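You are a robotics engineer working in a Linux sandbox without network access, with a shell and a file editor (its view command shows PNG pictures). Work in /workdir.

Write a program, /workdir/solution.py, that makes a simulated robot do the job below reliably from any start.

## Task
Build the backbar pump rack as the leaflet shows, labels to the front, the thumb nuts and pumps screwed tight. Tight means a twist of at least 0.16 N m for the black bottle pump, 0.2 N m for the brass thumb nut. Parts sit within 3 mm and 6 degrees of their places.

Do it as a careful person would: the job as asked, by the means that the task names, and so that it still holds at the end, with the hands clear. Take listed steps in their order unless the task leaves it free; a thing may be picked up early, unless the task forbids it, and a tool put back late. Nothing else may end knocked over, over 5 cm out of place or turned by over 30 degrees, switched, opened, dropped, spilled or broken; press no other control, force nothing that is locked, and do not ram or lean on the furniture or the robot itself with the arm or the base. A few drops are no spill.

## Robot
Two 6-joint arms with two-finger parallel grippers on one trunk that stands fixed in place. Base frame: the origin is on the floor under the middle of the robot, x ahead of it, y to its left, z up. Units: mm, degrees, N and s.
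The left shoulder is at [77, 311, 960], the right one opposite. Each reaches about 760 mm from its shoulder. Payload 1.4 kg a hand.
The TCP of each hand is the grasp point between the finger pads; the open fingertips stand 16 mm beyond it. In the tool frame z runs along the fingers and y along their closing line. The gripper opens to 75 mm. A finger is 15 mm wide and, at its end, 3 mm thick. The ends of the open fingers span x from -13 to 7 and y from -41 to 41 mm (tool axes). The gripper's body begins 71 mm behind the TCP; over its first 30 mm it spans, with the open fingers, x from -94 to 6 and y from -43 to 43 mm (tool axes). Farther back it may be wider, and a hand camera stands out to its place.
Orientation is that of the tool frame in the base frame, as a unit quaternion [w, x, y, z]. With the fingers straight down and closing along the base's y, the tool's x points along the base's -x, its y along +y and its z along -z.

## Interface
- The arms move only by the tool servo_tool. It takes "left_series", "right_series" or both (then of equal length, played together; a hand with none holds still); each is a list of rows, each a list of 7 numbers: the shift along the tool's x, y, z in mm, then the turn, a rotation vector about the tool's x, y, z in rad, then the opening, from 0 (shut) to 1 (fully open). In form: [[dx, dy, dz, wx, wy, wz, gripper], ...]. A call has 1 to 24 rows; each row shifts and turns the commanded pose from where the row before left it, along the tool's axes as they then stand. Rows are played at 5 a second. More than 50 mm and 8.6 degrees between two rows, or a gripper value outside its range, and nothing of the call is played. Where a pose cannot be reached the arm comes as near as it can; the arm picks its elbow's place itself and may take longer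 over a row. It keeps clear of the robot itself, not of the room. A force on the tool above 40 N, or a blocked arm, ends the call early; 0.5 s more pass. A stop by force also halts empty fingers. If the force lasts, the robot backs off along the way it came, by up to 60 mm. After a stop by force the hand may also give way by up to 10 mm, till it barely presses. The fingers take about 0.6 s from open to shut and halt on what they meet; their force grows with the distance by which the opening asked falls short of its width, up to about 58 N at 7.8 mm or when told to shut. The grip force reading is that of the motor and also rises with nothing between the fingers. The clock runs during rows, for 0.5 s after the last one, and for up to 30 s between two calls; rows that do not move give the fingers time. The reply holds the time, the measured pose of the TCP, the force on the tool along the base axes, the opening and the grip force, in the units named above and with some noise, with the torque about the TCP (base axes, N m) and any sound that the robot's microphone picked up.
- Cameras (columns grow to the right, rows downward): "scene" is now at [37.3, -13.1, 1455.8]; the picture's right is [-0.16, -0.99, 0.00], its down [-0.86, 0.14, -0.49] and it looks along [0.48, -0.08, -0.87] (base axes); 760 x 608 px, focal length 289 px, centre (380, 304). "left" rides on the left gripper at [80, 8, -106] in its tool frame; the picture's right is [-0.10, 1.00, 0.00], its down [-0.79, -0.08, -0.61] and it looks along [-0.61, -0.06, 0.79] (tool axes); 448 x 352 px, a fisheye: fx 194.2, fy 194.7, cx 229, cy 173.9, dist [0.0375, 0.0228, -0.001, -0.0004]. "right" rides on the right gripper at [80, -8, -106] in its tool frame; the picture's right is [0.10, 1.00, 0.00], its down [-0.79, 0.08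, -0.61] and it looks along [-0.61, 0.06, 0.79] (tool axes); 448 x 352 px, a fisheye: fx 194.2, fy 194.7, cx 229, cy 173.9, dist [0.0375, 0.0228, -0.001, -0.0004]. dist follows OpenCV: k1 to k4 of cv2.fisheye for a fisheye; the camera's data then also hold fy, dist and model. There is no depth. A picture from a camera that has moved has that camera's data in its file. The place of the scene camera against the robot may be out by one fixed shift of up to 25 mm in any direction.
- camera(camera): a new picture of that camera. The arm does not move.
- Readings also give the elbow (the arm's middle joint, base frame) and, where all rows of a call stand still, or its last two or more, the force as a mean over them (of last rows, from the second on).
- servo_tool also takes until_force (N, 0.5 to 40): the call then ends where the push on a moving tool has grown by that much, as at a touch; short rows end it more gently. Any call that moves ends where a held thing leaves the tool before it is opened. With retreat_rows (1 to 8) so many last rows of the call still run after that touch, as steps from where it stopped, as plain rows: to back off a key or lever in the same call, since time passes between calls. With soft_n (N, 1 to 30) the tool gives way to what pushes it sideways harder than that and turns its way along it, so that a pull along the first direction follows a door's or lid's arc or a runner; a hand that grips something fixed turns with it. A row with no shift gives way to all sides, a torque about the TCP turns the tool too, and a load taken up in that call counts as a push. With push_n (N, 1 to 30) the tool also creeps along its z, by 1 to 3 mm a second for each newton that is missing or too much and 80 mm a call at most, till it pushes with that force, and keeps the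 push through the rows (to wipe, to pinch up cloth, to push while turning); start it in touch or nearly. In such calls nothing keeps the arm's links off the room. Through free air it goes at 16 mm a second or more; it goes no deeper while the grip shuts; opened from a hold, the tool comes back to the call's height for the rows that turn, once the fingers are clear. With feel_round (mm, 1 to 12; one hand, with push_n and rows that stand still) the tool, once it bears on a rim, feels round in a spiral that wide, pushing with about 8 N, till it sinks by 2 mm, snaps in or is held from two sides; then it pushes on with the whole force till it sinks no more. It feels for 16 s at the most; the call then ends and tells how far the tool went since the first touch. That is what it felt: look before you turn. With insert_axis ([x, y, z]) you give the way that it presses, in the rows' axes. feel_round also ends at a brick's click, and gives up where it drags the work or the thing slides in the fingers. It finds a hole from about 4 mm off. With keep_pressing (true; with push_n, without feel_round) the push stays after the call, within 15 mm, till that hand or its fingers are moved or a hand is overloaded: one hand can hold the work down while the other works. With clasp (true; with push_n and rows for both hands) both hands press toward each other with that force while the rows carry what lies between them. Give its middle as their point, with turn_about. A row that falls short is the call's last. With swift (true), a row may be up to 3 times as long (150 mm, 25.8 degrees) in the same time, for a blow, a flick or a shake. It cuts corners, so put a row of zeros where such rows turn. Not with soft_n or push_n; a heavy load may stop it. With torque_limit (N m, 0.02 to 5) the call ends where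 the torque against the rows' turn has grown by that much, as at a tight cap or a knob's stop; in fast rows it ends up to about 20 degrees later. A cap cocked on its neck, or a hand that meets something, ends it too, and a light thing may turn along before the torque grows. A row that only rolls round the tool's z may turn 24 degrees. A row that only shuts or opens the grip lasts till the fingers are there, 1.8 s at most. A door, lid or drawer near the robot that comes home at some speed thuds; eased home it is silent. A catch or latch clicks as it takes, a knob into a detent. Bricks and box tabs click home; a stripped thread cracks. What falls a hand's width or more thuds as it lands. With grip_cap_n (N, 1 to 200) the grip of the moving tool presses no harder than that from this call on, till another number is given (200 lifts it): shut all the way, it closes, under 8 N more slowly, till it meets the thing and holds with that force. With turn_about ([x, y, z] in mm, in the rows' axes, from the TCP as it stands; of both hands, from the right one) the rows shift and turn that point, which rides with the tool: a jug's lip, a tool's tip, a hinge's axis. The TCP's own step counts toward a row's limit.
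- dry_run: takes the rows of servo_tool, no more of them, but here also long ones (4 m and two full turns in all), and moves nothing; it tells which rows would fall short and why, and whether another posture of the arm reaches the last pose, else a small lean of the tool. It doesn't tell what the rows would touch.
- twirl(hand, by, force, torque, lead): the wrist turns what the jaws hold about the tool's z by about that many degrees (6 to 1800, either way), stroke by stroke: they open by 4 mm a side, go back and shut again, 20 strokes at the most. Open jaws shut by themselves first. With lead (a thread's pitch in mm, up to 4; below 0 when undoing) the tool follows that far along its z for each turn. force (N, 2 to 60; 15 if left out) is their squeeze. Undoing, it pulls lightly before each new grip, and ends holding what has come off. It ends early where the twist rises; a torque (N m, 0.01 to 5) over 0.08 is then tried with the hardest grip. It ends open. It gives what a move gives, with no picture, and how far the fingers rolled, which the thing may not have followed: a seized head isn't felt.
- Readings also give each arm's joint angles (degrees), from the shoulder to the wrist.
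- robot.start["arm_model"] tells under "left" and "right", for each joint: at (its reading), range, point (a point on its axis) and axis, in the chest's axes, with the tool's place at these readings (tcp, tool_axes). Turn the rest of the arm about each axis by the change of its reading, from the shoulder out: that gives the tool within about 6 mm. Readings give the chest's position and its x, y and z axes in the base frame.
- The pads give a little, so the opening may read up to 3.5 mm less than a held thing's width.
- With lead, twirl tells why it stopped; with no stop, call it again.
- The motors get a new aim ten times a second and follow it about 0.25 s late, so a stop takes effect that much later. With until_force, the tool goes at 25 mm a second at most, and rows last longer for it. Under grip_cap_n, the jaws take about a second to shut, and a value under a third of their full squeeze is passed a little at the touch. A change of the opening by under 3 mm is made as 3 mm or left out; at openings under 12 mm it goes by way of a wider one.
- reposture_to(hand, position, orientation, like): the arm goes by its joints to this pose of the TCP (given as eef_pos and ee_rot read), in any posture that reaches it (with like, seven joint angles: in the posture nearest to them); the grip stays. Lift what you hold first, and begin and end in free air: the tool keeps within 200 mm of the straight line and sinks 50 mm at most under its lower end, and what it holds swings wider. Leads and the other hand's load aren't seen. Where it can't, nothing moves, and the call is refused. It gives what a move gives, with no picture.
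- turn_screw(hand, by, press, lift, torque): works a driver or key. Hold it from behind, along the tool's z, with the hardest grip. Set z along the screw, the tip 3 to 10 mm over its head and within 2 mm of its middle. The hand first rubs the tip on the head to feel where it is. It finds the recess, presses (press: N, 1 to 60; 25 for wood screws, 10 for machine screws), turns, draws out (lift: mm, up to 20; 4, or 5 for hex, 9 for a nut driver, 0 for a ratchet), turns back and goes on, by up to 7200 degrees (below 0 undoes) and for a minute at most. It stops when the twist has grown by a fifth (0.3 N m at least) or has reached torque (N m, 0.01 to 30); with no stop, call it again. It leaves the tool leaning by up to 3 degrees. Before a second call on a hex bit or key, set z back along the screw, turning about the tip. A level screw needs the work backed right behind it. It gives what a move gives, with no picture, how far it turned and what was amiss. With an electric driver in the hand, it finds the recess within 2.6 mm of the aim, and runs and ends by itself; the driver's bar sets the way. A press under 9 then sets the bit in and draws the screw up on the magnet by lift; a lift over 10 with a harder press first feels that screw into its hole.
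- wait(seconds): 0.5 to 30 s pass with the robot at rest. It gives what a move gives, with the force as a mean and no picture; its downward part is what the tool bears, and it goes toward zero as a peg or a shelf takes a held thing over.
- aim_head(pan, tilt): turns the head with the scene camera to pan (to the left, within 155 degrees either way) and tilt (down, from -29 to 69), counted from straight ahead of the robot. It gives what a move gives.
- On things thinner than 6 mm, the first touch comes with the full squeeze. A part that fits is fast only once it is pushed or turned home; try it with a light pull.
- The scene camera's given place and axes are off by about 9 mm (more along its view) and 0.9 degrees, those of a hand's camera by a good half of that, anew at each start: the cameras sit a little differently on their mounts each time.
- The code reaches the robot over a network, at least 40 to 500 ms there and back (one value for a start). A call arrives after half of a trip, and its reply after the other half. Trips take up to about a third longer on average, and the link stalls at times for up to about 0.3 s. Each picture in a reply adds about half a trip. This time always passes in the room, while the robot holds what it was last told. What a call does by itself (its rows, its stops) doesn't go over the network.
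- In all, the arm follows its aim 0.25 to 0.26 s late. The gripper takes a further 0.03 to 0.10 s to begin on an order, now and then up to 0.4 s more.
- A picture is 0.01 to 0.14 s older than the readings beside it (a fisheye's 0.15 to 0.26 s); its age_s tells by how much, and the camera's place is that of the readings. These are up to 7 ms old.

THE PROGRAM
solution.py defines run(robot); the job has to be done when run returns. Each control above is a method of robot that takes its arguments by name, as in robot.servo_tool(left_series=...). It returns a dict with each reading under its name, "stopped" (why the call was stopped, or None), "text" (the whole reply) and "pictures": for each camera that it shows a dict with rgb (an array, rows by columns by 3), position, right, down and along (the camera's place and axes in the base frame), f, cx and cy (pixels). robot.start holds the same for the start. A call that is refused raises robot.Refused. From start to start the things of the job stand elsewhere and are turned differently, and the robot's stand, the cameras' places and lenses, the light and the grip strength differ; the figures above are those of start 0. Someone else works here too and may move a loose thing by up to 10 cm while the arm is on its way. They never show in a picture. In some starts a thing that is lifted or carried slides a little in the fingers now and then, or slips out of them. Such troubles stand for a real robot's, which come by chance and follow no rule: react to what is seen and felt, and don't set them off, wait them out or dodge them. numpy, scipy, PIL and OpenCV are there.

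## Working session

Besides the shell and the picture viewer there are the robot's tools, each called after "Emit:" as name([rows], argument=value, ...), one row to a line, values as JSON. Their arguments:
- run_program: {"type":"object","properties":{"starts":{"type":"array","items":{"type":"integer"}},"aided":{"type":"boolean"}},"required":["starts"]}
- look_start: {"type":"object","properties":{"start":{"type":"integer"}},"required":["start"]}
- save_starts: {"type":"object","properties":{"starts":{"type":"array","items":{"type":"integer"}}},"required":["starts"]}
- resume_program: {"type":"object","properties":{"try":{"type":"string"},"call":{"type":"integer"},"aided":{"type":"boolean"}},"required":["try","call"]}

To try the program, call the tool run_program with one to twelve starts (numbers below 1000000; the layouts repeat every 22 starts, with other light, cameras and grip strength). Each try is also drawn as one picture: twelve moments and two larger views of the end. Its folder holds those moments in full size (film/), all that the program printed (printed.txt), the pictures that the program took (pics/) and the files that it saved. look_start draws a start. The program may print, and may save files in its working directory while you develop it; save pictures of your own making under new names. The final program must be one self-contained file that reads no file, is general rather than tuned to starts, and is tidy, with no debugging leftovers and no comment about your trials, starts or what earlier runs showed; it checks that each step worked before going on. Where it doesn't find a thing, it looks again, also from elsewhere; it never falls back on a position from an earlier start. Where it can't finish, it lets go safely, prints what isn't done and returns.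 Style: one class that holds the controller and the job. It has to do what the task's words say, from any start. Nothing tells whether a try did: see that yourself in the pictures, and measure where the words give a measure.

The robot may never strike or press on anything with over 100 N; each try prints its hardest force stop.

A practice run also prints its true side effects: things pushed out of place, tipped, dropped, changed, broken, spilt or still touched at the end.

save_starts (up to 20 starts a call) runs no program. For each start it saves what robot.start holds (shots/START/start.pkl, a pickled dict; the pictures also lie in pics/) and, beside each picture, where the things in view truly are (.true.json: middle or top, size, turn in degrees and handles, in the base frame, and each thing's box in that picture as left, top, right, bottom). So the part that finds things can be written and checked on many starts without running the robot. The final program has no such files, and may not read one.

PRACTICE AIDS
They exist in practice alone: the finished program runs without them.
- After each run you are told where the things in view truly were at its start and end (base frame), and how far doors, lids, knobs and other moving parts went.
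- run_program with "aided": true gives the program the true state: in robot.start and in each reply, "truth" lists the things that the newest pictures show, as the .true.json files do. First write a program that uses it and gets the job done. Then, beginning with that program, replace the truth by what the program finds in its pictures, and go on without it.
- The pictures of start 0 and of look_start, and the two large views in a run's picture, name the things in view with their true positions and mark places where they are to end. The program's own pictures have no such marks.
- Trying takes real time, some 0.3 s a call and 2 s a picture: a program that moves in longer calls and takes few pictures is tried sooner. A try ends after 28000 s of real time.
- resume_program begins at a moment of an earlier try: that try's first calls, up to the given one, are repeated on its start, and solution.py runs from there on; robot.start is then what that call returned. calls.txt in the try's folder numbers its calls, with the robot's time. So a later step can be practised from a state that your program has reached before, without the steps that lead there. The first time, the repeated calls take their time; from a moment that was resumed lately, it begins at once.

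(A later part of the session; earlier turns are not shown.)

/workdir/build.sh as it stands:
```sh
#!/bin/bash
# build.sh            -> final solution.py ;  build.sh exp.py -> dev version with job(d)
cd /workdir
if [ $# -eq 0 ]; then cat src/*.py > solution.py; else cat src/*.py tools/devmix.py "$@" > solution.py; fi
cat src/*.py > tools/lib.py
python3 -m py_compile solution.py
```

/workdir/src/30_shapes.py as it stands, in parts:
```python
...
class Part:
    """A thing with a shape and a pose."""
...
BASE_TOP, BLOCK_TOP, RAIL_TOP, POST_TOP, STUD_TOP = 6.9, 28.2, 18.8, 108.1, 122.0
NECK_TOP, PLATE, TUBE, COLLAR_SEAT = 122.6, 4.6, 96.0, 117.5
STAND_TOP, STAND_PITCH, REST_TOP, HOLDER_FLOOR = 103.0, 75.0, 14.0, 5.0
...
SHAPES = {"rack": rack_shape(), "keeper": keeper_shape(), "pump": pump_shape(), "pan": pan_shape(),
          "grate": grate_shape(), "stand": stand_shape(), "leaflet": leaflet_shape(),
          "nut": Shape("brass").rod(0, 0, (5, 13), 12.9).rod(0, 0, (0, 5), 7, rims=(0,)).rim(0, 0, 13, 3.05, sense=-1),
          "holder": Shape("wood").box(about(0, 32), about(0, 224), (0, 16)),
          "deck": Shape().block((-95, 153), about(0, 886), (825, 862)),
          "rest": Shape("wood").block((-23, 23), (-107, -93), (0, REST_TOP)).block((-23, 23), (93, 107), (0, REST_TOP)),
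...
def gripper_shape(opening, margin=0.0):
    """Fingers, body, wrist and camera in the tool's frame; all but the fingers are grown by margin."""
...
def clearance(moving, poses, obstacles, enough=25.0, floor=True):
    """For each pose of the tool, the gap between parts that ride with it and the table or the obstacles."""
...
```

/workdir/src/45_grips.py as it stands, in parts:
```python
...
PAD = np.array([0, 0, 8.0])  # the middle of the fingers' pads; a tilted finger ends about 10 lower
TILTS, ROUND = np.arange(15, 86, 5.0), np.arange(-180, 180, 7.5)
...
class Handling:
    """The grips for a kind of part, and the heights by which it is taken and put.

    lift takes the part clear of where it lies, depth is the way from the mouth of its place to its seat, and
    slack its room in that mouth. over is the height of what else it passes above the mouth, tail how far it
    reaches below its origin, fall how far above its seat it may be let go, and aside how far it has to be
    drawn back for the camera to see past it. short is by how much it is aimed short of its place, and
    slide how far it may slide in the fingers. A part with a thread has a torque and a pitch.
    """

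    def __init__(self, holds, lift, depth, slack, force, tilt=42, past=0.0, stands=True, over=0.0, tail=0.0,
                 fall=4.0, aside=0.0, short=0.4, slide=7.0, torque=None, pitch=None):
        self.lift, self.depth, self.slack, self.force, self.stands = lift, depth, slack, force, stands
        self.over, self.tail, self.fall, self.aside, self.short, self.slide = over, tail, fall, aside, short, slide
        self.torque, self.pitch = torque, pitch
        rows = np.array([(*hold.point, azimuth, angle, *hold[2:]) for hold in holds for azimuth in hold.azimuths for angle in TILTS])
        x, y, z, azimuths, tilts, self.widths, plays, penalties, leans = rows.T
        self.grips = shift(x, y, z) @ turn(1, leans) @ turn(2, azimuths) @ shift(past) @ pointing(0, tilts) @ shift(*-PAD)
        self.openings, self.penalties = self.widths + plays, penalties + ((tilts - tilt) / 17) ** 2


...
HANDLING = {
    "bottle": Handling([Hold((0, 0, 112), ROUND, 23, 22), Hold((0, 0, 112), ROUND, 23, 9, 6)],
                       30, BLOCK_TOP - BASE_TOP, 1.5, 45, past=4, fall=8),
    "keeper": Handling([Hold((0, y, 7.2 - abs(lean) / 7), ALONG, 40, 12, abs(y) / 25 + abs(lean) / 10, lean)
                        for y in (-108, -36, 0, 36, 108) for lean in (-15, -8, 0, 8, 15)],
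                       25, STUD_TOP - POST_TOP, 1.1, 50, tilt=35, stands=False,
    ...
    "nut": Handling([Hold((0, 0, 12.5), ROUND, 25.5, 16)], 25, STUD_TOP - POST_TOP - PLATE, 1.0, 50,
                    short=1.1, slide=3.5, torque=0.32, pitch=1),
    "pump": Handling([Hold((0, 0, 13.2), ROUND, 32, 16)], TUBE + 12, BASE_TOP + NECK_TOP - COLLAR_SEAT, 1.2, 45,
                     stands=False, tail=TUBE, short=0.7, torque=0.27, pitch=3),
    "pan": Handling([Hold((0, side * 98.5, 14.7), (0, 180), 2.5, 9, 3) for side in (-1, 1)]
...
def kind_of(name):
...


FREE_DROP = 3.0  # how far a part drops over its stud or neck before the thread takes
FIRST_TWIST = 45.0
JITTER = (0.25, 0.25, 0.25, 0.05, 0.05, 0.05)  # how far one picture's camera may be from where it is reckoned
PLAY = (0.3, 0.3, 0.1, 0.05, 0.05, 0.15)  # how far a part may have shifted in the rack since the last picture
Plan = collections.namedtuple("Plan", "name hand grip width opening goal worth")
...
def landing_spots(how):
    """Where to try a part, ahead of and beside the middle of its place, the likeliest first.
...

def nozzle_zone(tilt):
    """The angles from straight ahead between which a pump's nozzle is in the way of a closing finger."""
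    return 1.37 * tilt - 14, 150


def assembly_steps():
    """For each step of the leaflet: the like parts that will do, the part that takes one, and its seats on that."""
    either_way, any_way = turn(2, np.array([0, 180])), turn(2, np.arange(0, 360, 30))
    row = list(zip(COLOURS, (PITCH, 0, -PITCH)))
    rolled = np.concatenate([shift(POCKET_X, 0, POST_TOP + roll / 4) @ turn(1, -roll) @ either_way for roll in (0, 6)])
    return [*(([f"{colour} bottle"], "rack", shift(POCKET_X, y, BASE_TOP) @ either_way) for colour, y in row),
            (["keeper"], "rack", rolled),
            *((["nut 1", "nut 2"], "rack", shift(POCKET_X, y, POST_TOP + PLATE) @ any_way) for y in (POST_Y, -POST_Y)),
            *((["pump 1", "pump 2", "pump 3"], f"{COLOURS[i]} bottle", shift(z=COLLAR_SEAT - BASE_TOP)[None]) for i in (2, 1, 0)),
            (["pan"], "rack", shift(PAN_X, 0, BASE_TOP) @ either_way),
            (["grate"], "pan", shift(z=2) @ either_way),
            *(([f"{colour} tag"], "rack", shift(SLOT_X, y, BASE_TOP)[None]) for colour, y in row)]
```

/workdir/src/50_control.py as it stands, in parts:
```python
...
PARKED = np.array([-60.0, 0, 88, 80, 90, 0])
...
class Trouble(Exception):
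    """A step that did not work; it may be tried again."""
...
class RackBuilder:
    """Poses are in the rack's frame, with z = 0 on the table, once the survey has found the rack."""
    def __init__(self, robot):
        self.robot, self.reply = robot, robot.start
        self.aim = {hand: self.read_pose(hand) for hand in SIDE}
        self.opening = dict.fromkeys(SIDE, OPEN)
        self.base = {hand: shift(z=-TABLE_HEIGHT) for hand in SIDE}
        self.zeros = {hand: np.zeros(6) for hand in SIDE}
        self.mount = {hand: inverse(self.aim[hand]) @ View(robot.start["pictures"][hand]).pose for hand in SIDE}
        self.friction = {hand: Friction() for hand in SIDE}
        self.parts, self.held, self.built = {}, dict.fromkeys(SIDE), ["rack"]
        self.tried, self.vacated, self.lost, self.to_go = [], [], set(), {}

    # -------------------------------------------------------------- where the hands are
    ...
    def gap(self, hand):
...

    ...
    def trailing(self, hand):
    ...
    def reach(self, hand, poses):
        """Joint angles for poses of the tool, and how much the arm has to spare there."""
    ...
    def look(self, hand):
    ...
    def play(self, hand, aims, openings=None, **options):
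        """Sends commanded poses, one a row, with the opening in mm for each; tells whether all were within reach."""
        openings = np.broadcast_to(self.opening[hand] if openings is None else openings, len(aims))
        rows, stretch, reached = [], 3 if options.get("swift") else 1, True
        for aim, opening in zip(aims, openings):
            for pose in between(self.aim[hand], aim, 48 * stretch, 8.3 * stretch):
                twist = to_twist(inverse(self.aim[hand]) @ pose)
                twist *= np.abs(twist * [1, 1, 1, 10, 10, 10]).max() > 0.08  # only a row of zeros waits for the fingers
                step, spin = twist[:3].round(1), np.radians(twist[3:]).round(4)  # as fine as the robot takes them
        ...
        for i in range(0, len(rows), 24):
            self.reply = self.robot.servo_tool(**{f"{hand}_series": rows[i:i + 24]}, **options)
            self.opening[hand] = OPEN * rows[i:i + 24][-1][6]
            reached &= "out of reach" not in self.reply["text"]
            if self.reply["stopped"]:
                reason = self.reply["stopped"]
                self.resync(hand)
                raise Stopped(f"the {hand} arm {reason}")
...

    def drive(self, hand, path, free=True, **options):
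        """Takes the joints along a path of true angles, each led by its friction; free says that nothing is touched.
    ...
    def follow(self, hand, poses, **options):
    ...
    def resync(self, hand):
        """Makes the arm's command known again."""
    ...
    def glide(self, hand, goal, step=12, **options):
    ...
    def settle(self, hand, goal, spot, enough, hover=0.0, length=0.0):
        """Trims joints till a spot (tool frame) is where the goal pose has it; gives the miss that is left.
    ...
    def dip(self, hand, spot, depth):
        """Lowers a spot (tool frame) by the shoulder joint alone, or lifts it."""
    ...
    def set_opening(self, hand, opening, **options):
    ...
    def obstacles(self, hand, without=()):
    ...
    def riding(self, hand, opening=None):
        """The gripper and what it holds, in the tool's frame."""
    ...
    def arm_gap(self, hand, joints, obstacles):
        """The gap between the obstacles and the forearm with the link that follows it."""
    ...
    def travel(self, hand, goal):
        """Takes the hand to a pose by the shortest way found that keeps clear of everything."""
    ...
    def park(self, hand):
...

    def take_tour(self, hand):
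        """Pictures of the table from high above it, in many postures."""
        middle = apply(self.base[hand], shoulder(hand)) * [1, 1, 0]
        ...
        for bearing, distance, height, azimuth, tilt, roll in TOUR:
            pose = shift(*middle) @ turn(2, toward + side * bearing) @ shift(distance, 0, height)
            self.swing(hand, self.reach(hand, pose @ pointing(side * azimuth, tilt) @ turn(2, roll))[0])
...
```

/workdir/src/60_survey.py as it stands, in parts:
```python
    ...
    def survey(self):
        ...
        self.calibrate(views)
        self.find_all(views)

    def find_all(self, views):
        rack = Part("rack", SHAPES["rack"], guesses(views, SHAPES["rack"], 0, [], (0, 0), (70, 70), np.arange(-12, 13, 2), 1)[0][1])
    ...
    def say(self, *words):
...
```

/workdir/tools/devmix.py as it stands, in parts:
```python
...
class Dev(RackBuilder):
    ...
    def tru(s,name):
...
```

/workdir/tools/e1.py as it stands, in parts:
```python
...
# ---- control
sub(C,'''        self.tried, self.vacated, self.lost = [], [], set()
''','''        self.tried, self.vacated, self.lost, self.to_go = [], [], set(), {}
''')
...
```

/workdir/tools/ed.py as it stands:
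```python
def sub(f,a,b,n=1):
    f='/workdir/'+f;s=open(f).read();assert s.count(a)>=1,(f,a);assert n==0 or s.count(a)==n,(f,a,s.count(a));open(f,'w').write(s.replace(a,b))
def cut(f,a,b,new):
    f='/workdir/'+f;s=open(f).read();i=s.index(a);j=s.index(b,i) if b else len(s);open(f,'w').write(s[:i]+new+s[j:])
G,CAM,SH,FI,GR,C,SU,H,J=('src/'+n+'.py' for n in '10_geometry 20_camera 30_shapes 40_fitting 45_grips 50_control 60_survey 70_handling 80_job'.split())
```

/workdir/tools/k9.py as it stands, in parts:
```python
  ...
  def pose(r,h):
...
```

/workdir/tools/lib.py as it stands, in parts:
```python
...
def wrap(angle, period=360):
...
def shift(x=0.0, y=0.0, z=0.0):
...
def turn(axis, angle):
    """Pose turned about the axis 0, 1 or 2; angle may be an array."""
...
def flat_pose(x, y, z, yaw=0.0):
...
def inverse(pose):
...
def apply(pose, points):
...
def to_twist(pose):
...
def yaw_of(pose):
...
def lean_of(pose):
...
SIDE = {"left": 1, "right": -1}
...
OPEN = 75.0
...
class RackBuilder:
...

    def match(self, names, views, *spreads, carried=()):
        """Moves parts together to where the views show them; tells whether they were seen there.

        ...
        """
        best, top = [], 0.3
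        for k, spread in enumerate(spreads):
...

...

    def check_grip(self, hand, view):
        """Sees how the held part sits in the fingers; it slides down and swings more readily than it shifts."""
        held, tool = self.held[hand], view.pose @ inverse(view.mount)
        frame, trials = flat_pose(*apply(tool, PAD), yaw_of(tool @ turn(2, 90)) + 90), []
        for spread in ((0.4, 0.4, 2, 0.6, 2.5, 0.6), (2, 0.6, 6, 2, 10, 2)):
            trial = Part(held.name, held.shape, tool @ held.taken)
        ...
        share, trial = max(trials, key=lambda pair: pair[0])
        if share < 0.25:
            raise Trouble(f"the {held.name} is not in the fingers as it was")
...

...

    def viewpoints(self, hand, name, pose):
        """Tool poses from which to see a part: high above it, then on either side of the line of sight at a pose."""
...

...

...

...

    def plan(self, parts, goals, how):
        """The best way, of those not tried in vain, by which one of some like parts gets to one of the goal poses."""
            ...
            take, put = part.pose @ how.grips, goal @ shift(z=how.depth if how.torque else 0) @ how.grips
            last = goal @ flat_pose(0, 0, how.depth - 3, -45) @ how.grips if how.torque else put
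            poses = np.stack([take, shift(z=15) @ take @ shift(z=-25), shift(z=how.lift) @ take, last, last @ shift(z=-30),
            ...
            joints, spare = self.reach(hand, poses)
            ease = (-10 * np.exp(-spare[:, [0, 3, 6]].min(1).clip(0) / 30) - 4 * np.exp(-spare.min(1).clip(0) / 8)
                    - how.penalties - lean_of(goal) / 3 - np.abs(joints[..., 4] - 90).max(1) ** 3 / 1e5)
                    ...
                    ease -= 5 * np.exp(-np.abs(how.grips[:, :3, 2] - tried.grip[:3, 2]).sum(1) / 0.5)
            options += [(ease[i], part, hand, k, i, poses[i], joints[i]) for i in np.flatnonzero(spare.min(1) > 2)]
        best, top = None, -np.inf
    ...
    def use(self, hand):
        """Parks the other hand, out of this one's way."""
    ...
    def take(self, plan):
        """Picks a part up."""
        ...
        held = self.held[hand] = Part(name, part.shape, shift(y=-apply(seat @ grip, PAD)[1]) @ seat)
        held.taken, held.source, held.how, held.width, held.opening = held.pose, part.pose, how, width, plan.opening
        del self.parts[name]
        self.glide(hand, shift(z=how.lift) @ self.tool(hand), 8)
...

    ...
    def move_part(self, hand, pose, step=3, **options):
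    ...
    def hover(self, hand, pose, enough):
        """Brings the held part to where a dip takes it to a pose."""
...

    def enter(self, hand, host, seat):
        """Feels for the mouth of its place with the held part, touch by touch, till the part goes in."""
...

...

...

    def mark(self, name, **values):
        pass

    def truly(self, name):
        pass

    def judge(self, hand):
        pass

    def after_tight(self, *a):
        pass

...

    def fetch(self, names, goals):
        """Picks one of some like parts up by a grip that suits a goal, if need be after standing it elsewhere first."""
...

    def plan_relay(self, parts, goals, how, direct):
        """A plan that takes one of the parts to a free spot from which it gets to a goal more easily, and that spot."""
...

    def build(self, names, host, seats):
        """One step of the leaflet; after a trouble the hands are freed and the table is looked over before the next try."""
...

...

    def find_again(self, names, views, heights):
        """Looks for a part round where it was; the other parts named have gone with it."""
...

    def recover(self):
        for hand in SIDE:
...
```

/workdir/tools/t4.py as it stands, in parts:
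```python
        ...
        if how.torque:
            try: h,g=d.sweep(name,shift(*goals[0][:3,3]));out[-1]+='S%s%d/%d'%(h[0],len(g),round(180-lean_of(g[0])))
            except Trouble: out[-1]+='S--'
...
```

```bash
cd /workdir/tools; cat > e2.py <<'E'
from ed import *
sub(SH,'NECK_TOP, PLATE, TUBE, COLLAR_SEAT = 122.6, 4.6, 96.0, 117.5','NECK_TOP, PLATE, TUBE, COLLAR_SEAT = 122.6, 4.6, 96.0, 109.4')
sub(GR,'shift(z=COLLAR_SEAT - BASE_TOP)[None])','shift(z=COLLAR_SEAT)[None])')
sub(GR,'TUBE + 12, BASE_TOP + NECK_TOP - COLLAR_SEAT,','TUBE + 12, NECK_TOP - COLLAR_SEAT,')
sub(GR,'torque=0.32, pitch=1)','torque=0.32, pitch=1, turns=6.3)')
sub(GR,'torque=0.27, pitch=3)','torque=0.27, pitch=3, turns=3)')
sub(GR,'torque=None, pitch=None):','torque=None, pitch=None, turns=0):')
sub(GR,'self.torque, self.pitch = torque, pitch','self.torque, self.pitch, self.turns = torque, pitch, turns')
sub(GR,'has a torque and a pitch.','has a torque, a pitch and so many turns.')
sub(GR,'''FREE_DROP = 3.0  # how far a part drops over its stud or neck before the thread takes
FIRST_TWIST = 45.0
''','''FIRST_TWIST = 45.0  # by which a thread is started
STEP = 7.5  # between the grips round a part
''')
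cut(GR,'def nozzle_zone','def assembly_steps','''def nozzle_zone(tool):
    """The angles from straight ahead between which a pump's nozzle is in the way of a closing finger."""
    return 1.37 * (180 - lean_of(tool)) - 14, 150


def first_grip(tools, pump):
    """The first of some tool poses, but for the last, at which the fingers close clear of a pump's nozzle."""
    ahead, (low, high) = (inverse(pump) @ tools[:-1])[:, :3, 2], nozzle_zone(tools[0])
    angle = np.abs(np.degrees(np.arctan2(ahead[:, 1], -ahead[:, 0])))
    return np.minimum(angle - low, high - angle).clip(0).argmin()


''')
sub(C,'''        self.tried, self.vacated, self.lost, self.to_go = [], [], set(), {}
''','''        self.tried, self.vacated, self.lost = [], [], set()
''')
sub(C,'''            self.reply = self.robot.servo_tool(**{f"{hand}_series": rows[i:i + 24]}, **options)
''','''            try:
                self.reply = self.robot.servo_tool(**{f"{hand}_series": rows[i:i + 24]}, **options)
            except self.robot.Refused as refusal:
                self.resync(hand)
                raise Trouble(f"a move of the {hand} arm was refused: {refusal}") from None
''')
sub(C,'''    def take_tour(self, hand):
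        """Pictures of the table from high above it, in many postures."""''','''    def take_tour(self, hand, aside=0.0):
        """Pictures of the table from high above it, in many postures; aside turns the whole tour inward."""''')
sub(C,'toward + side * bearing)','toward + side * (bearing - aside))')
sub(SU,'''        self.find_all(views)

''','''        for aside in (8, -8):
            with contextlib.suppress(Trouble):
                return self.find_all(views)
            views += [view for hand in SIDE for view in self.take_tour(hand, aside)]
        self.find_all(views)

''')
# ---- handling
sub(H,'def match(self, names, views, *spreads, carried=()):','def match(self, names, views, *spreads, carried=(), least=0.3):')
sub(H,'best, top = [], 0.3','best, top = [], least')
sub(H,'''    def check_grip(self, hand, view):
        """Sees how the held part sits in the fingers; it slides down and swings more readily than it shifts."""
        held, tool = self.held[hand], view.pose @ inverse(view.mount)
''','''    def holds(self, hand):
        return bool(self.held[hand]) and self.gap(hand) > max(self.held[hand].width - 4.5, 0.4)

    def has_slid(self, hand):
        held = self.held[hand]
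        return (apply(inverse(held.pose), PAD) - apply(held.grip, PAD))[2] > held.how.slide or lean_of(held.grip @ held.pose) > 10

    def check_grip(self, hand, view):
        """Sees how the held part sits in the fingers; it slides down and swings more readily than it shifts."""
        held, tool = self.held[hand], view.pose @ inverse(view.mount)
        if not self.holds(hand):
            raise Trouble(f"the {held.name} has slipped out")
''')
sub(H,'((0.4, 0.4, 2, 0.6, 2.5, 0.6), (2, 0.6, 6, 2, 10, 2))','((0.4, 0.4, 2, 0.6, 2.5, 1.5), (2, 0.6, 6, 2, 10, 3))')
cut(H,'        if share < 0.25:','    def viewpoints','''        if share < 0.2:
            raise Trouble(f"the {held.name} is not in the fingers as it was")
        held.pose = inverse(tool) @ trial.pose
        if trial is not trials[0][1]:
            held.taken = held.pose

    def sight(self, hand, host):
        """Looks at the held part, at the rack and at the part of it that is worked on."""
        for _ in range(2):
            view, carried = self.look(hand), []
            if self.held[hand]:
                self.check_grip(hand, view)
                if self.has_slid(hand):
                    raise Trouble(f"the {self.held[hand].name} has slid in the fingers")
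                carried = [Part("load", self.held[hand].shape, self.carried(hand))]
            if self.match(self.built, [view], (1.2, 1.2, 0.6, 0.12, 0.12, 0.4), (5, 5, 2, 0.3, 0.3, 1.6), carried=carried, least=0.4):
                if host != "rack":
                    self.match([host], [view], (0.6, 0.6, 0.2, 0.2, 0.2, 0.7), carried=carried)
                self.judge(hand)
                return view
        raise Trouble("the rack is not where it was")

''')
sub(H,'''    def plan(self, parts, goals, how):''','''    def staleness(self, name, hand, grips):
        """A penalty for grips like those that have been tried already."""
        return sum((5 * np.exp(-np.abs(grips[:, :3, 2] - tried.grip[:3, 2]).sum(1) / 0.5)
                    for tried in self.tried if (tried.name, tried.hand) == (name, hand)), np.zeros(len(grips)))

    def plan(self, parts, goals, how):''')
cut(H,'            ease = (-10 * np.exp','            options += ','''            ease = (-10 * np.exp(-spare[:, [0, 3, 6]].min(1).clip(0) / 30) - 6 * np.exp(-spare.min(1).clip(0) / 8)
                    - how.penalties - lean_of(goal) / 3 - np.abs(joints[..., 4] - 90).max(1) ** 3 / 1e5
                    - self.staleness(part.name, hand, how.grips))
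''')
sub(H,'flat_pose(0, 0, how.depth - 3, -45)','flat_pose(0, 0, how.depth - 3, -FIRST_TWIST)')
sub(H,'''        held.taken, held.source, held.how, held.width, held.opening = held.pose, part.pose, how, width, plan.opening
''','''        held.taken, held.source, held.how, held.seat = held.pose, part.pose, how, None
        held.grip, held.width, held.opening = grip, width, plan.opening
''')
cut(H,'    def enter(self','    def mark(self','''    def enter(self, hand):
        """Feels for the mouth of its place with the held part, touch by touch, till the part goes in."""
        held, how, rim = self.held[hand], self.held[hand].how, [0.2]

        def past_mouth():
            return (self.carried(hand) - self.place_of(held))[:3, 3] - how.depth * Z

        for touch, spot in enumerate(landing_spots(how)):
            offset = shift(*apply(turn(2, yaw_of(self.tool(hand) @ turn(2, 90)) - 90), np.r_[spot, how.depth]))
            self.hover(hand, offset @ self.place_of(held), 1.5 * how.slack)
            self.sight(hand, held.host)
            goal, inside = self.place_of(held), max(np.percentile(rim, 60) - 1.4, -2.3)
            error = self.hover(hand, offset @ goal, 0.45 * how.slack)
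            for _ in range(2):
                self.dip(hand, held.pose[:3, 3], past_mouth()[2] + 5.5)
                if past_mouth()[2] < inside - 0.8 or self.trailing(hand)[1] > 1.1:
                    break
            self.say("touched", touch, spot, error, apply(turn(2, -yaw_of(self.tool(hand) @ turn(2, 90)) + 90), past_mouth()), self.trailing(hand))
            if past_mouth()[2] > inside and not how.torque:
                self.wiggle(hand, shift(z=-5) @ offset @ goal)
                self.say("wiggled", apply(turn(2, -yaw_of(self.tool(hand) @ turn(2, 90)) + 90), past_mouth()))
            rim.append(past_mouth()[2])
            if rim[-1] < inside and np.linalg.norm(past_mouth()[:2]) < 4 + how.slack + 0.1 * touch:
                if self.take_thread(hand) if how.torque else self.lower(hand, goal):
                    self.say("entered", touch, apply(turn(2, -yaw_of(self.tool(hand) @ turn(2, 90)) + 90), past_mouth()))
                    return
                if not how.torque:
                    self.move_part(hand, shift(z=how.depth + how.over + 3) @ goal, free=False)
            for _ in range(3):
                if past_mouth()[2] < how.over + 5:
                    self.dip(hand, held.pose[:3, 3], past_mouth()[2] - how.over - 11)
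        raise Trouble(f"the {held.name} doesn't go in")

    def wiggle(self, hand, pose):
        """Presses the held part toward a pose while turning it to and fro."""
        held = self.held[hand]
        swing = np.degrees(4 / np.ptp(held.shape.skin[:, 1])) * np.array([0.5, 1, 0.3, -0.4, -1, -0.4, 0])
        self.follow(hand, pose @ turn(2, swing) @ inverse(held.pose), free=False)

    def take_thread(self, hand):
        """Twists the held part, and tries by a light pull whether its thread has taken."""
        start, turns = self.carried(hand), turn(2, np.linspace(0, -FIRST_TWIST, 10)[1:])
        self.follow(hand, shift(z=-2) @ start @ turns @ inverse(self.held[hand].pose), free=False)
        twisted = self.carried(hand)
        self.say("twisted", (twisted - start)[:3, 3])
        if np.linalg.norm((twisted - start)[:2, 3]) < 4.5:
            self.move_part(hand, shift(z=9.5) @ twisted, 3.5, free=False)
            rise = (self.carried(hand) - twisted)[2, 3]
            self.say("pulled", rise, self.reply[f"{hand}_ft_force"])
            if rise < 5:
                return True
        self.move_part(hand, shift(z=14) @ twisted, 4)
        self.move_part(hand, shift(z=14) @ start)
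        return False

    def lower(self, hand, goal):
        """Lowers the held part from the mouth of its place; tells whether it gets to its seat."""
        stalls, fall = 0, self.held[hand].how.fall
        for _ in range(18):
            off = (self.carried(hand) - goal)[:3, 3]
            aim = shift(*off[:2] / 2, max(off[2] - 9, -3)) @ goal
            if stalls:
                self.wiggle(hand, aim)
            else:
                self.move_part(hand, aim, 2, free=False)
            left = (self.carried(hand) - goal)[2, 3]
            self.say("lowered", to_twist(inverse(goal) @ self.carried(hand)), self.trailing(hand))
            stalls = (stalls + 1) * (left > off[2] - 1.5)
            if left < 1.2 or stalls > 2 * (left > fall):
                break
        return left < fall

    def release(self, hand):
        """Opens the fingers, once the arm has stopped pushing or pulling, so that it doesn't spring away."""
        held = self.held[hand]
        self.drive(hand, [self.joints(hand)], free=False)
        held.pose, self.parts[held.name], self.held[hand] = self.carried(hand), held, None
        self.set_opening(hand, held.opening)

    def withdraw(self, hand):
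        self.glide(hand, shift(z=6) @ self.tool(hand) @ shift(z=-30), 8)

    def place_of(self, part):
        return self.parts[part.host].pose @ part.seat

    def put(self, hand):
        """Carries the held part to its place, and sets it in."""
        held, how = self.held[hand], self.held[hand].how

        def over(height):
            return shift(z=how.depth + how.over + height) @ self.place_of(held) @ inverse(held.pose)

        self.travel(hand, shift(-how.aside) @ over(how.tail + 12 if how.tail else 24))
        self.sight(hand, held.host)
        if how.aside:
            self.travel(hand, over(22))
        for height in (how.tail + 6, how.tail - 20, 12) if how.tail else (12,):
            self.glide(hand, over(height), 6)
        self.enter(hand)

    def seated(self, name, views):
        """Whether the views show a part that was let go in its place."""
        part = self.parts[name]
        place = part.pose = self.place_of(part)
        seen = self.match([name], views, (0.7, 0.7, 1.5, 0.7, 0.7, 0.7), (2, 2, 4, 2.5, 2.5, 3))
        return seen and np.linalg.norm((part.pose - place)[:3, 3]) < 4 and lean_of(part.pose) < 5

    def lift_clear(self, hand):
        """Lifts the hand straight up till it is clear of everything, as far as the arm reaches."""
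        poses = shift(z=np.arange(0, 141, 5.0)) @ self.tool(hand)
        poses = poses[:1 + np.cumprod(self.reach(hand, poses[1:])[1] > 0).sum()]
        gaps = clearance(self.riding(hand), poses, self.obstacles(hand), 9)
        self.drive(hand, self.reach(hand, poses[:gaps.argmax() + 1])[0])

    def set_down(self, hand, pose):
        """Stands the held part on the table or on its support."""
        held, how = self.held[hand], self.held[hand].how
        self.travel(hand, shift(z=how.lift + 4) @ pose @ inverse(held.pose))
        with contextlib.suppress(Trouble):
            self.check_grip(hand, self.look(hand))
        for spot in landing_spots(how)[6:16]:
            self.hover(hand, shift(*spot, how.lift - how.over - 14) @ pose, 0.8)
            if self.lower(hand, shift(*spot) @ pose):
                self.release(hand)
                held.pose = flat_pose(*held.pose[:2, 3], pose[2, 3], yaw_of(held.pose))
                return self.withdraw(hand)
            self.move_part(hand, shift(z=how.lift) @ pose, 5)
        raise Trouble(f"the {held.name} can't be set down")

    # -------------------------------------------------------------- screwing

    def free_opening(self, name):
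        """The opening at which the fingers pass all round a part."""
        return round(2 * np.linalg.norm(self.parts[name].shape.skin[:, :2], axis=1).max() + 10)

    def sweep(self, name, place):
        """The hand and the grips, from first to last, of the best clockwise stroke round a place."""
        how, others, axis = HANDLING[kind_of(name)], self.others(name), shift(*place[:3, 3])
        gripper = Part("gripper", gripper_shape(self.free_opening(name), 3), np.eye(4))
        best, top = None, -np.inf
        for hand, row in itertools.product(SIDE, range(2, len(TILTS))):
            grips = how.grips[row::len(TILTS)][::-1]
            poses = axis @ grips
            joints, spare = self.reach(hand, np.stack([poses, shift(z=12) @ poses], 1))
            good = (spare.min(1) > 12) & (np.abs(joints[:, 0, 4] - 90) < 68)
            good[good] = clearance([gripper], shift(z=3) @ poses[good], others) > 2.5
            good[good] = [self.arm_gap(hand, q, others) > 3 for q in joints[good, 0]]
            runs = ndimage.label(good)[0]
            run = np.flatnonzero(good & (runs == np.argmax(np.bincount(runs, good))))
            run = run[max(len(run) - 19, 0) // 2:][:19]
            if len(run) < 4:
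                continue
            worth = (len(run) - 6 * np.exp(-spare[run, 0].min() / 25) - row / 10
                     - 2 * self.staleness(f"turning {name}", hand, grips[run]).mean())
            if how.tail:  # a stroke has to take the nozzle past a finger, and one has to be left at the end
                worth += (2 * min(len(run) - 1 - np.ptp(nozzle_zone(grips[0])) / STEP, 4)
                          + 2 * min(len(run) - 1 - first_grip(poses[run], place), 4) - 0.5 * len(run))
            if worth > top:
                best, top = (hand, grips[run]), worth
                self.report = np.array([len(run), spare[run].min(), len(run) - 1 - np.ptp(nozzle_zone(grips[0])) / STEP, len(run) - 1 - first_grip(poses[run], place)])
        if best is None:
            raise Trouble(f"no room to turn the {name}")
        return best

    def circle(self, hand, poses, index, opening):
        """Opens the fingers and takes them round a part to one of some poses."""
        now = np.argmax(poses[:, :3, 2] @ self.tool(hand)[:3, 2])
        if now != index or self.opening[hand] < opening - 1:
            steps = np.linspace(now, index, (abs(index - now) + 5) // 2).round().astype(int)[1:]
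            path = np.r_[[self.joints(hand)] * 2, self.reach(hand, poses[steps])[0]]
            self.drive(hand, path, openings=np.r_[self.opening[hand], np.full(len(path) - 1, opening)], swift=True)

    def twist(self, hand, poses, how):
        """Turns what the fingers have closed on as the poses turn; gives the angle, and whether it met its torque."""
        start = self.tool(hand)
        poses = shift(*-start[:3, 1] * apply(inverse(start) @ poses[0], PAD)[1]) @ poses
        sink = shift(z=-how.pitch * STEP / 360 * np.arange(1, len(poses)))
        try:
            self.follow(hand, sink @ poses[1:] @ inverse(poses[0]) @ start, free=False, torque_limit=how.torque)
            stopped = self.reply[f"{hand}_wrist_torque"][2] > how.torque + 0.1
            self.say("turned", self.trailing(hand), self.reply[f"{hand}_wrist_torque"], self.reply[f"{hand}_ft_force"], self.gap(hand))
        except Stopped as stop:
            stopped = "torque" in str(stop) or "left the tool" in str(stop)
            if not stopped:
                raise
        return max(-wrap(yaw_of(self.tool(hand) @ inverse(start))) - 5 * stopped, 0), stopped

    def screw(self, name):
        """Turns a part that has taken its thread, stroke by stroke, till it has twice met its torque at the thread's end."""
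        part, how = self.parts[name], HANDLING[kind_of(name)]
        hand, grips = self.sweep(name, self.place_of(part))
        self.tried.append(Plan(f"turning {name}", hand, grips[len(grips) // 2], *[None] * 4))
        self.say("sweep", hand, self.report, wrap(yaw_of(grips[0]) + 180), 180 - lean_of(grips[0]))

        def ring():
            part.pose = self.place_of(part) @ flat_pose(0, 0, max(part.to_go, 0) / 360 * how.pitch, part.to_go)
            return shift(*part.pose[:3, 3]) @ grips

        front, opening, width = np.abs(grips[:, 1, 2]).argmin(), self.free_opening(name), how.widths[0]
        self.use(hand)
        self.opening[hand] = opening
        self.travel(hand, ring()[front] @ shift(z=-32))
        self.glide(hand, ring()[front], 5)
        stops = misses = 0
        for count in range(int(2 * how.turns * 360 / STEP / (len(grips) - 1)) + 10):
            if stops or misses or count % 3 == 0 or how.tail and part.to_go < 200:
                self.circle(hand, ring(), front, opening)
                view = self.sight(hand, part.host)
                if how.tail:
                    ring()
                    reckoned = part.pose
                    self.match([name], [view], (0.5, 0.5, 0.7, 0, 0, 14 if stops or misses else 5))
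                    part.to_go += yaw_of(inverse(reckoned) @ part.pose)
            poses = ring()
            if stops >= 2 and part.to_go < (25 if how.tail else 450):
                self.mark(f"{name} tight", hand=hand, grips=grips)
                return self.withdraw(hand)
            if stops == 4:
                break
            first = first_grip(poses, part.pose) if how.tail else 0
            self.circle(hand, poses, first, opening)
            self.settle(hand, poses[first], PAD, 2.5)
            self.set_opening(hand, 0, grip_cap_n=how.force)
            self.say("stroke", count, first, (self.tool(hand) - poses[first])[:3, 3], part.to_go, self.gap(hand), self.tru(name), self.tru("rack"))
            misses = (misses + 1) * (not width - 4.5 < self.gap(hand) < width + 1)
            if misses >= 3 and self.gap(hand) < width:
                self.built.remove(name)
                self.lost.add(name)
                raise Trouble(f"the {name} is not on its thread")
            if misses == 0 or misses > 1 and self.gap(hand) > width:
                angle = 45 if stops else max(part.to_go, 0) + 105 / how.pitch
                angle, stopped = self.twist(hand, poses[first:][:int(angle / STEP) + 1], how)
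                self.say("stroke turned", angle, stopped)
                part.to_go, stops = part.to_go - angle, (stops + 1) * stopped
        raise Trouble(f"the {name} doesn't get tight")

''')
cut(H,'    def truly(self','    def judge','')
cut(H,'\n    def after_tight',None,'')
cut(J,'    def fetch(self','    def plan_relay','''    def fetch(self, names, host, seats):
        """Picks one of some like parts up by a grip that suits a seat, if need be after standing it elsewhere first."""
        how, parts, goals = HANDLING[kind_of(names[0])], [self.parts[name] for name in names], self.parts[host].pose @ seats
        plan = self.plan(parts, goals, how)
        relay = how.stands and (plan is None or plan.worth < -3) and self.plan_relay(parts, goals, how, plan)
        if relay:
            first, spot = relay
            self.take(first)
            self.set_down(first.hand, spot)
            plan = self.plan([self.parts[first.name]], goals, how)
        if plan is None:
            raise Trouble(f"no grip takes the {names[0]} to its place")
        self.take(plan)
        self.held[plan.hand].host, self.held[plan.hand].seat = host, seats[plan.goal]
        return plan.hand

''')
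cut(J,'    def build(self','    def find_again','''    def place(self, hand, seat):
        """Sets the held part in its place and lets go of it."""
        part = self.held[hand]
        self.put(hand)
        self.release(hand)
        part.seat, part.to_go = seat, 360 * part.how.turns - FIRST_TWIST
        self.built.append(part.name)
        self.vacated += [shift(*part.source[:2, 3])] * ("bottle" in part.name)
        self.withdraw(hand)
        if not part.how.torque:
            part.pose = self.place_of(part)
            if not self.seated(part.name, [self.sight(hand, part.host)]):
                raise Trouble(f"the {part.name} doesn't sit in its place")

    def build(self, names, host, seats):
        """One step of the leaflet. After a trouble it goes on with a part that is still held well, or else looks the table over."""
        names, how = [name for name in names if name not in self.built], HANDLING[kind_of(names[0])]
        for attempt in range(8):
            try:
                hand = next((h for h in SIDE if attempt % 2 and self.holds(h) and self.held[h].seat is not None and not self.has_slid(h)), None)
                if hand:
                    self.lift_clear(hand)
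                elif attempt:
                    self.recover([] if how.torque else names, attempt)
                if not any(name in self.built for name in names):
                    self.place(hand or self.fetch(names, host, seats), seats[0])
                if how.torque:
                    self.screw(self.built[-1])
                return
            except Trouble as trouble:
                self.say("TROUBLE", trouble)
                self.mark(f"trouble {len(self.built)} {attempt}")
                last = trouble
        raise last

    def free_hand(self, hand):
        """Puts back what the hand still holds, and parks it."""
        held = self.held[hand]
        if self.holds(hand):
            self.lift_clear(hand)
            self.set_down(hand, held.source)
        elif np.abs(self.joints(hand) - PARKED).max() > 6:
            if held:
                held.pose, self.parts[held.name], self.held[hand] = held.source, held, None
                self.lost.add(held.name)
            if self.opening[hand] == 0:
                self.drive(hand, [self.joints(hand)] * 2, False, openings=[0, min(self.gap(hand) + 14, OPEN)])
            if clearance(self.riding(hand), [self.tool(hand)], self.obstacles(hand))[0] < 12:
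                with contextlib.suppress(Trouble):
                    self.withdraw(hand)
        self.opening[hand] = self.gap(hand)
        self.park(hand)

''')
cut(J,'    def recover(self',None,'''    def recover(self, doubted, attempt):
        """Frees the hands and finds everything anew; doubted parts that were let go have to show in their places."""
        for hand in SIDE:
            self.free_hand(hand)
        views = [view for hand in SIDE for view in self.take_tour(hand, 8 * (attempt % 3 - 1))]
        if not self.match(self.built, views, (3, 3, 1, 0.1, 0.1, 1), (12, 12, 1, 0.1, 0.1, 5), least=0.45):
            self.find_again(self.built, views, [0])
        for name in doubted:
            if name in self.built and not self.seated(name, views):
                self.built.remove(name)
        for name in [n for n in self.parts if n not in self.built and any(kind in n for kind in HANDLING)]:
            if name in self.lost or not self.match([name], views, (2, 2, 1, 0.2, 0.2, 2)):
                self.find_again([name], views, [self.parts[name].pose[2, 3], 0])

    def run(self):
        steps, trouble = assembly_steps(), None
        try:
            self.survey()
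            while steps:
                self.build(*steps[0])
                del steps[0]
        except Trouble as error:
            trouble = error
        for hand, _ in itertools.product(SIDE if self.parts else (), range(2)):
            with contextlib.suppress(Trouble):
                self.free_hand(hand)
        if trouble:
            print(f"Stopped: {trouble}. Not done: {', '.join(names[0].rstrip(' 1') for names, _, _ in steps)}.")
        else:
            print("The rack is built.")


def run(robot):
    RackBuilder(robot).run()
''')
sub('tools/t4.py','h,g=d.sweep(name,shift(*goals[0][:3,3]));out[-1]+=\'S%s%d/%d\'%(h[0],len(g),round(180-lean_of(g[0])))','h,g=d.sweep(name,goals[0]);out[-1]+=\'S%s%d/%d\'%(h[0],len(g),round(180-lean_of(g[0])))+(\'[%d %.1f %d]\'%tuple(d.report[1:]) if how.tail else \'[%d]\'%d.report[1])')
sub('tools/p1.py',"    cnt={}\n","    cnt={};d.parts['deck']=Part('deck',SHAPES['deck'],inverse(F))\n")
E
python3 e2.py; cd ..; ./build.sh tools/full1.py; nproc; cd tools; seq 0 21 | xargs -P 8 -n 1 timeout 550 python3 t4.py > /tmp/t4.txt 2>&1; sort -n /tmp/t4.txt | cut -d' ' -f1,2,7-11,17
```

```text
2
0 575 r0 L15 l0/45(5,8,40)Sl12/75[54] r38/45(7,8,70)Sr17/60[32] l-15/70(3,8,47)Sl8/70[31 l-7/50(5,8,58)Sl8/75[42
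1 475 r6 L0 r60/45(5,8,41)Sl19/40[40] r75/35(6,8,58)Sr19/40[61] l-30/50(4,7,43)Sl9/65[30 l-7/40(7,8,64)Sl12/65[13
2 525 r0 L8 l-8/50(2,8,21)Sl19/40[13] r53/40(7,8,77)Sr19/65[30] l-7/55(5,9,49)Sl9/65[46 l0/40(7,8,77)Sl10/65[33
3 525 r0 L8 l15/45(2,8,19)Sl19/40[13] r53/40(7,8,73)Sr19/65[30] l-7/55(5,9,49)Sl9/65[46 l0/40(7,8,77)Sl10/65[33
4 525 r6 L0 l0/45(2,8,19)Sl19/40[20] r45/40(7,8,71)Sr18/65[37] l-7/55(6,9,54)Sl9/65[55 l0/40(8,8,90)Sl10/65[23
5 575 r0 L15 RELAY-68,200:l0/50(7,8,76)Sl12/75[54] r38/45(7,8,71)Sr17/60[32] l-15/70(3,8,47)Sl8/70[31 l-7/50(5,8,58)Sl8/75[42
6 525 r6 L0 l22/45(4,8,26)Sl19/40[20] r45/40(7,8,71)Sr18/65[37] l-7/55(6,9,54)Sl9/65[55 l0/40(8,8,90)Sl10/65[23
7 575 r6 L8 l0/45(4,8,32)Sl14/50[32] r45/50(7,8,64)Sr16/75[40] l0/65(5,9,56)Sl9/65[55 l7/50(7,8,86)Sl7/75[40
8 525 r0 L8 l-8/50(4,8,29)Sl19/40[13] r53/40(7,8,77)Sr19/65[30] l-7/55(5,9,49)Sl9/65[46 l0/40(7,8,77)Sl10/65[33
9 525 r0 L15 r53/50(6,8,49)Sl14/40[21] r22/35(7,8,83)Sr19/60[46] l-15/70(1,8,30)Sl8/70[33 l-7/50(6,8,58)Sl9/75[41
10 525 r0 L15 r60/50(6,8,57)Sl14/40[21] r30/35(7,8,78)Sr19/60[46] l-15/70(1,8,30)Sl8/70[33 l-7/50(6,8,58)Sl9/75[41
11 525 r0 L8 l15/45(5,8,42)Sl19/40[13] r37/40(8,8,82)Sr19/65[30] l-7/55(5,9,49)Sl9/65[46 l0/40(7,8,77)Sl10/65[33
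12 475 r0 L0 l15/45(4,8,32)Sl19/30[57] r68/35(7,8,72)Sr19/55[43] l0/45(6,9,51)Sr12/65[13 l0/35(8,9,86)Sl11/65[22
13 525 r0 L8 l7/45(3,8,22)Sl19/40[13] r37/40(7,8,83)Sr19/65[30] l-7/55(5,9,49)Sl9/65[46 l0/40(7,8,77)Sl10/65[33
14 525 r0 L8 l7/50(3,8,20)Sl19/40[13] r45/40(7,8,76)Sr19/65[30] l-7/55(5,9,49)Sl9/65[46 l0/40(7,8,77)Sl10/65[33
15 475 r0 L0 l0/50(4,8,29)Sl19/30[57] r67/35(7,8,73)Sr19/55[43] l0/45(6,9,51)Sr12/65[13 l0/35(8,9,86)Sl11/65[22
16 475 r0 L0 l8/50(2,8,24)Sl19/30[57] r60/35(7,8,72)Sr19/55[43] l0/45(6,9,51)Sr12/65[13 l0/35(8,9,86)Sl11/65[22
17 525 r0 L8 r60/50(5,8,34)Sl17/40[19] r38/35(7,8,76)Sr19/60[45] l-22/60(4,7,45)Sl9/65[38 l-7/50(7,8,68)Sl10/65[36
18 487 r0 L0 r52/35(6,8,57)Sr18/50[30] --nut 2Sr19/25[66] 9]
19 525 r6 L0 l38/45(5,8,40)Sl19/40[38] r52/45(6,8,66)Sr17/70[43] l0/45(7,9,68)Sr9/75[45 l0/35(8,9,88)Sl9/65[46
20 525 r6 L0 l15/45(5,8,40)Sl19/40[38] r52/45(7,8,64)Sr17/70[43] l0/45(7,9,68)Sr9/75[45 l0/35(8,9,88)Sl9/65[46
21 525 r0 L15 r60/50(6,8,57)Sl14/40[21] r38/35(7,8,87)Sr19/60[46] l-15/70(1,8,30)Sl8/70[33 l-7/50(6,8,58)Sl9/75[41
```

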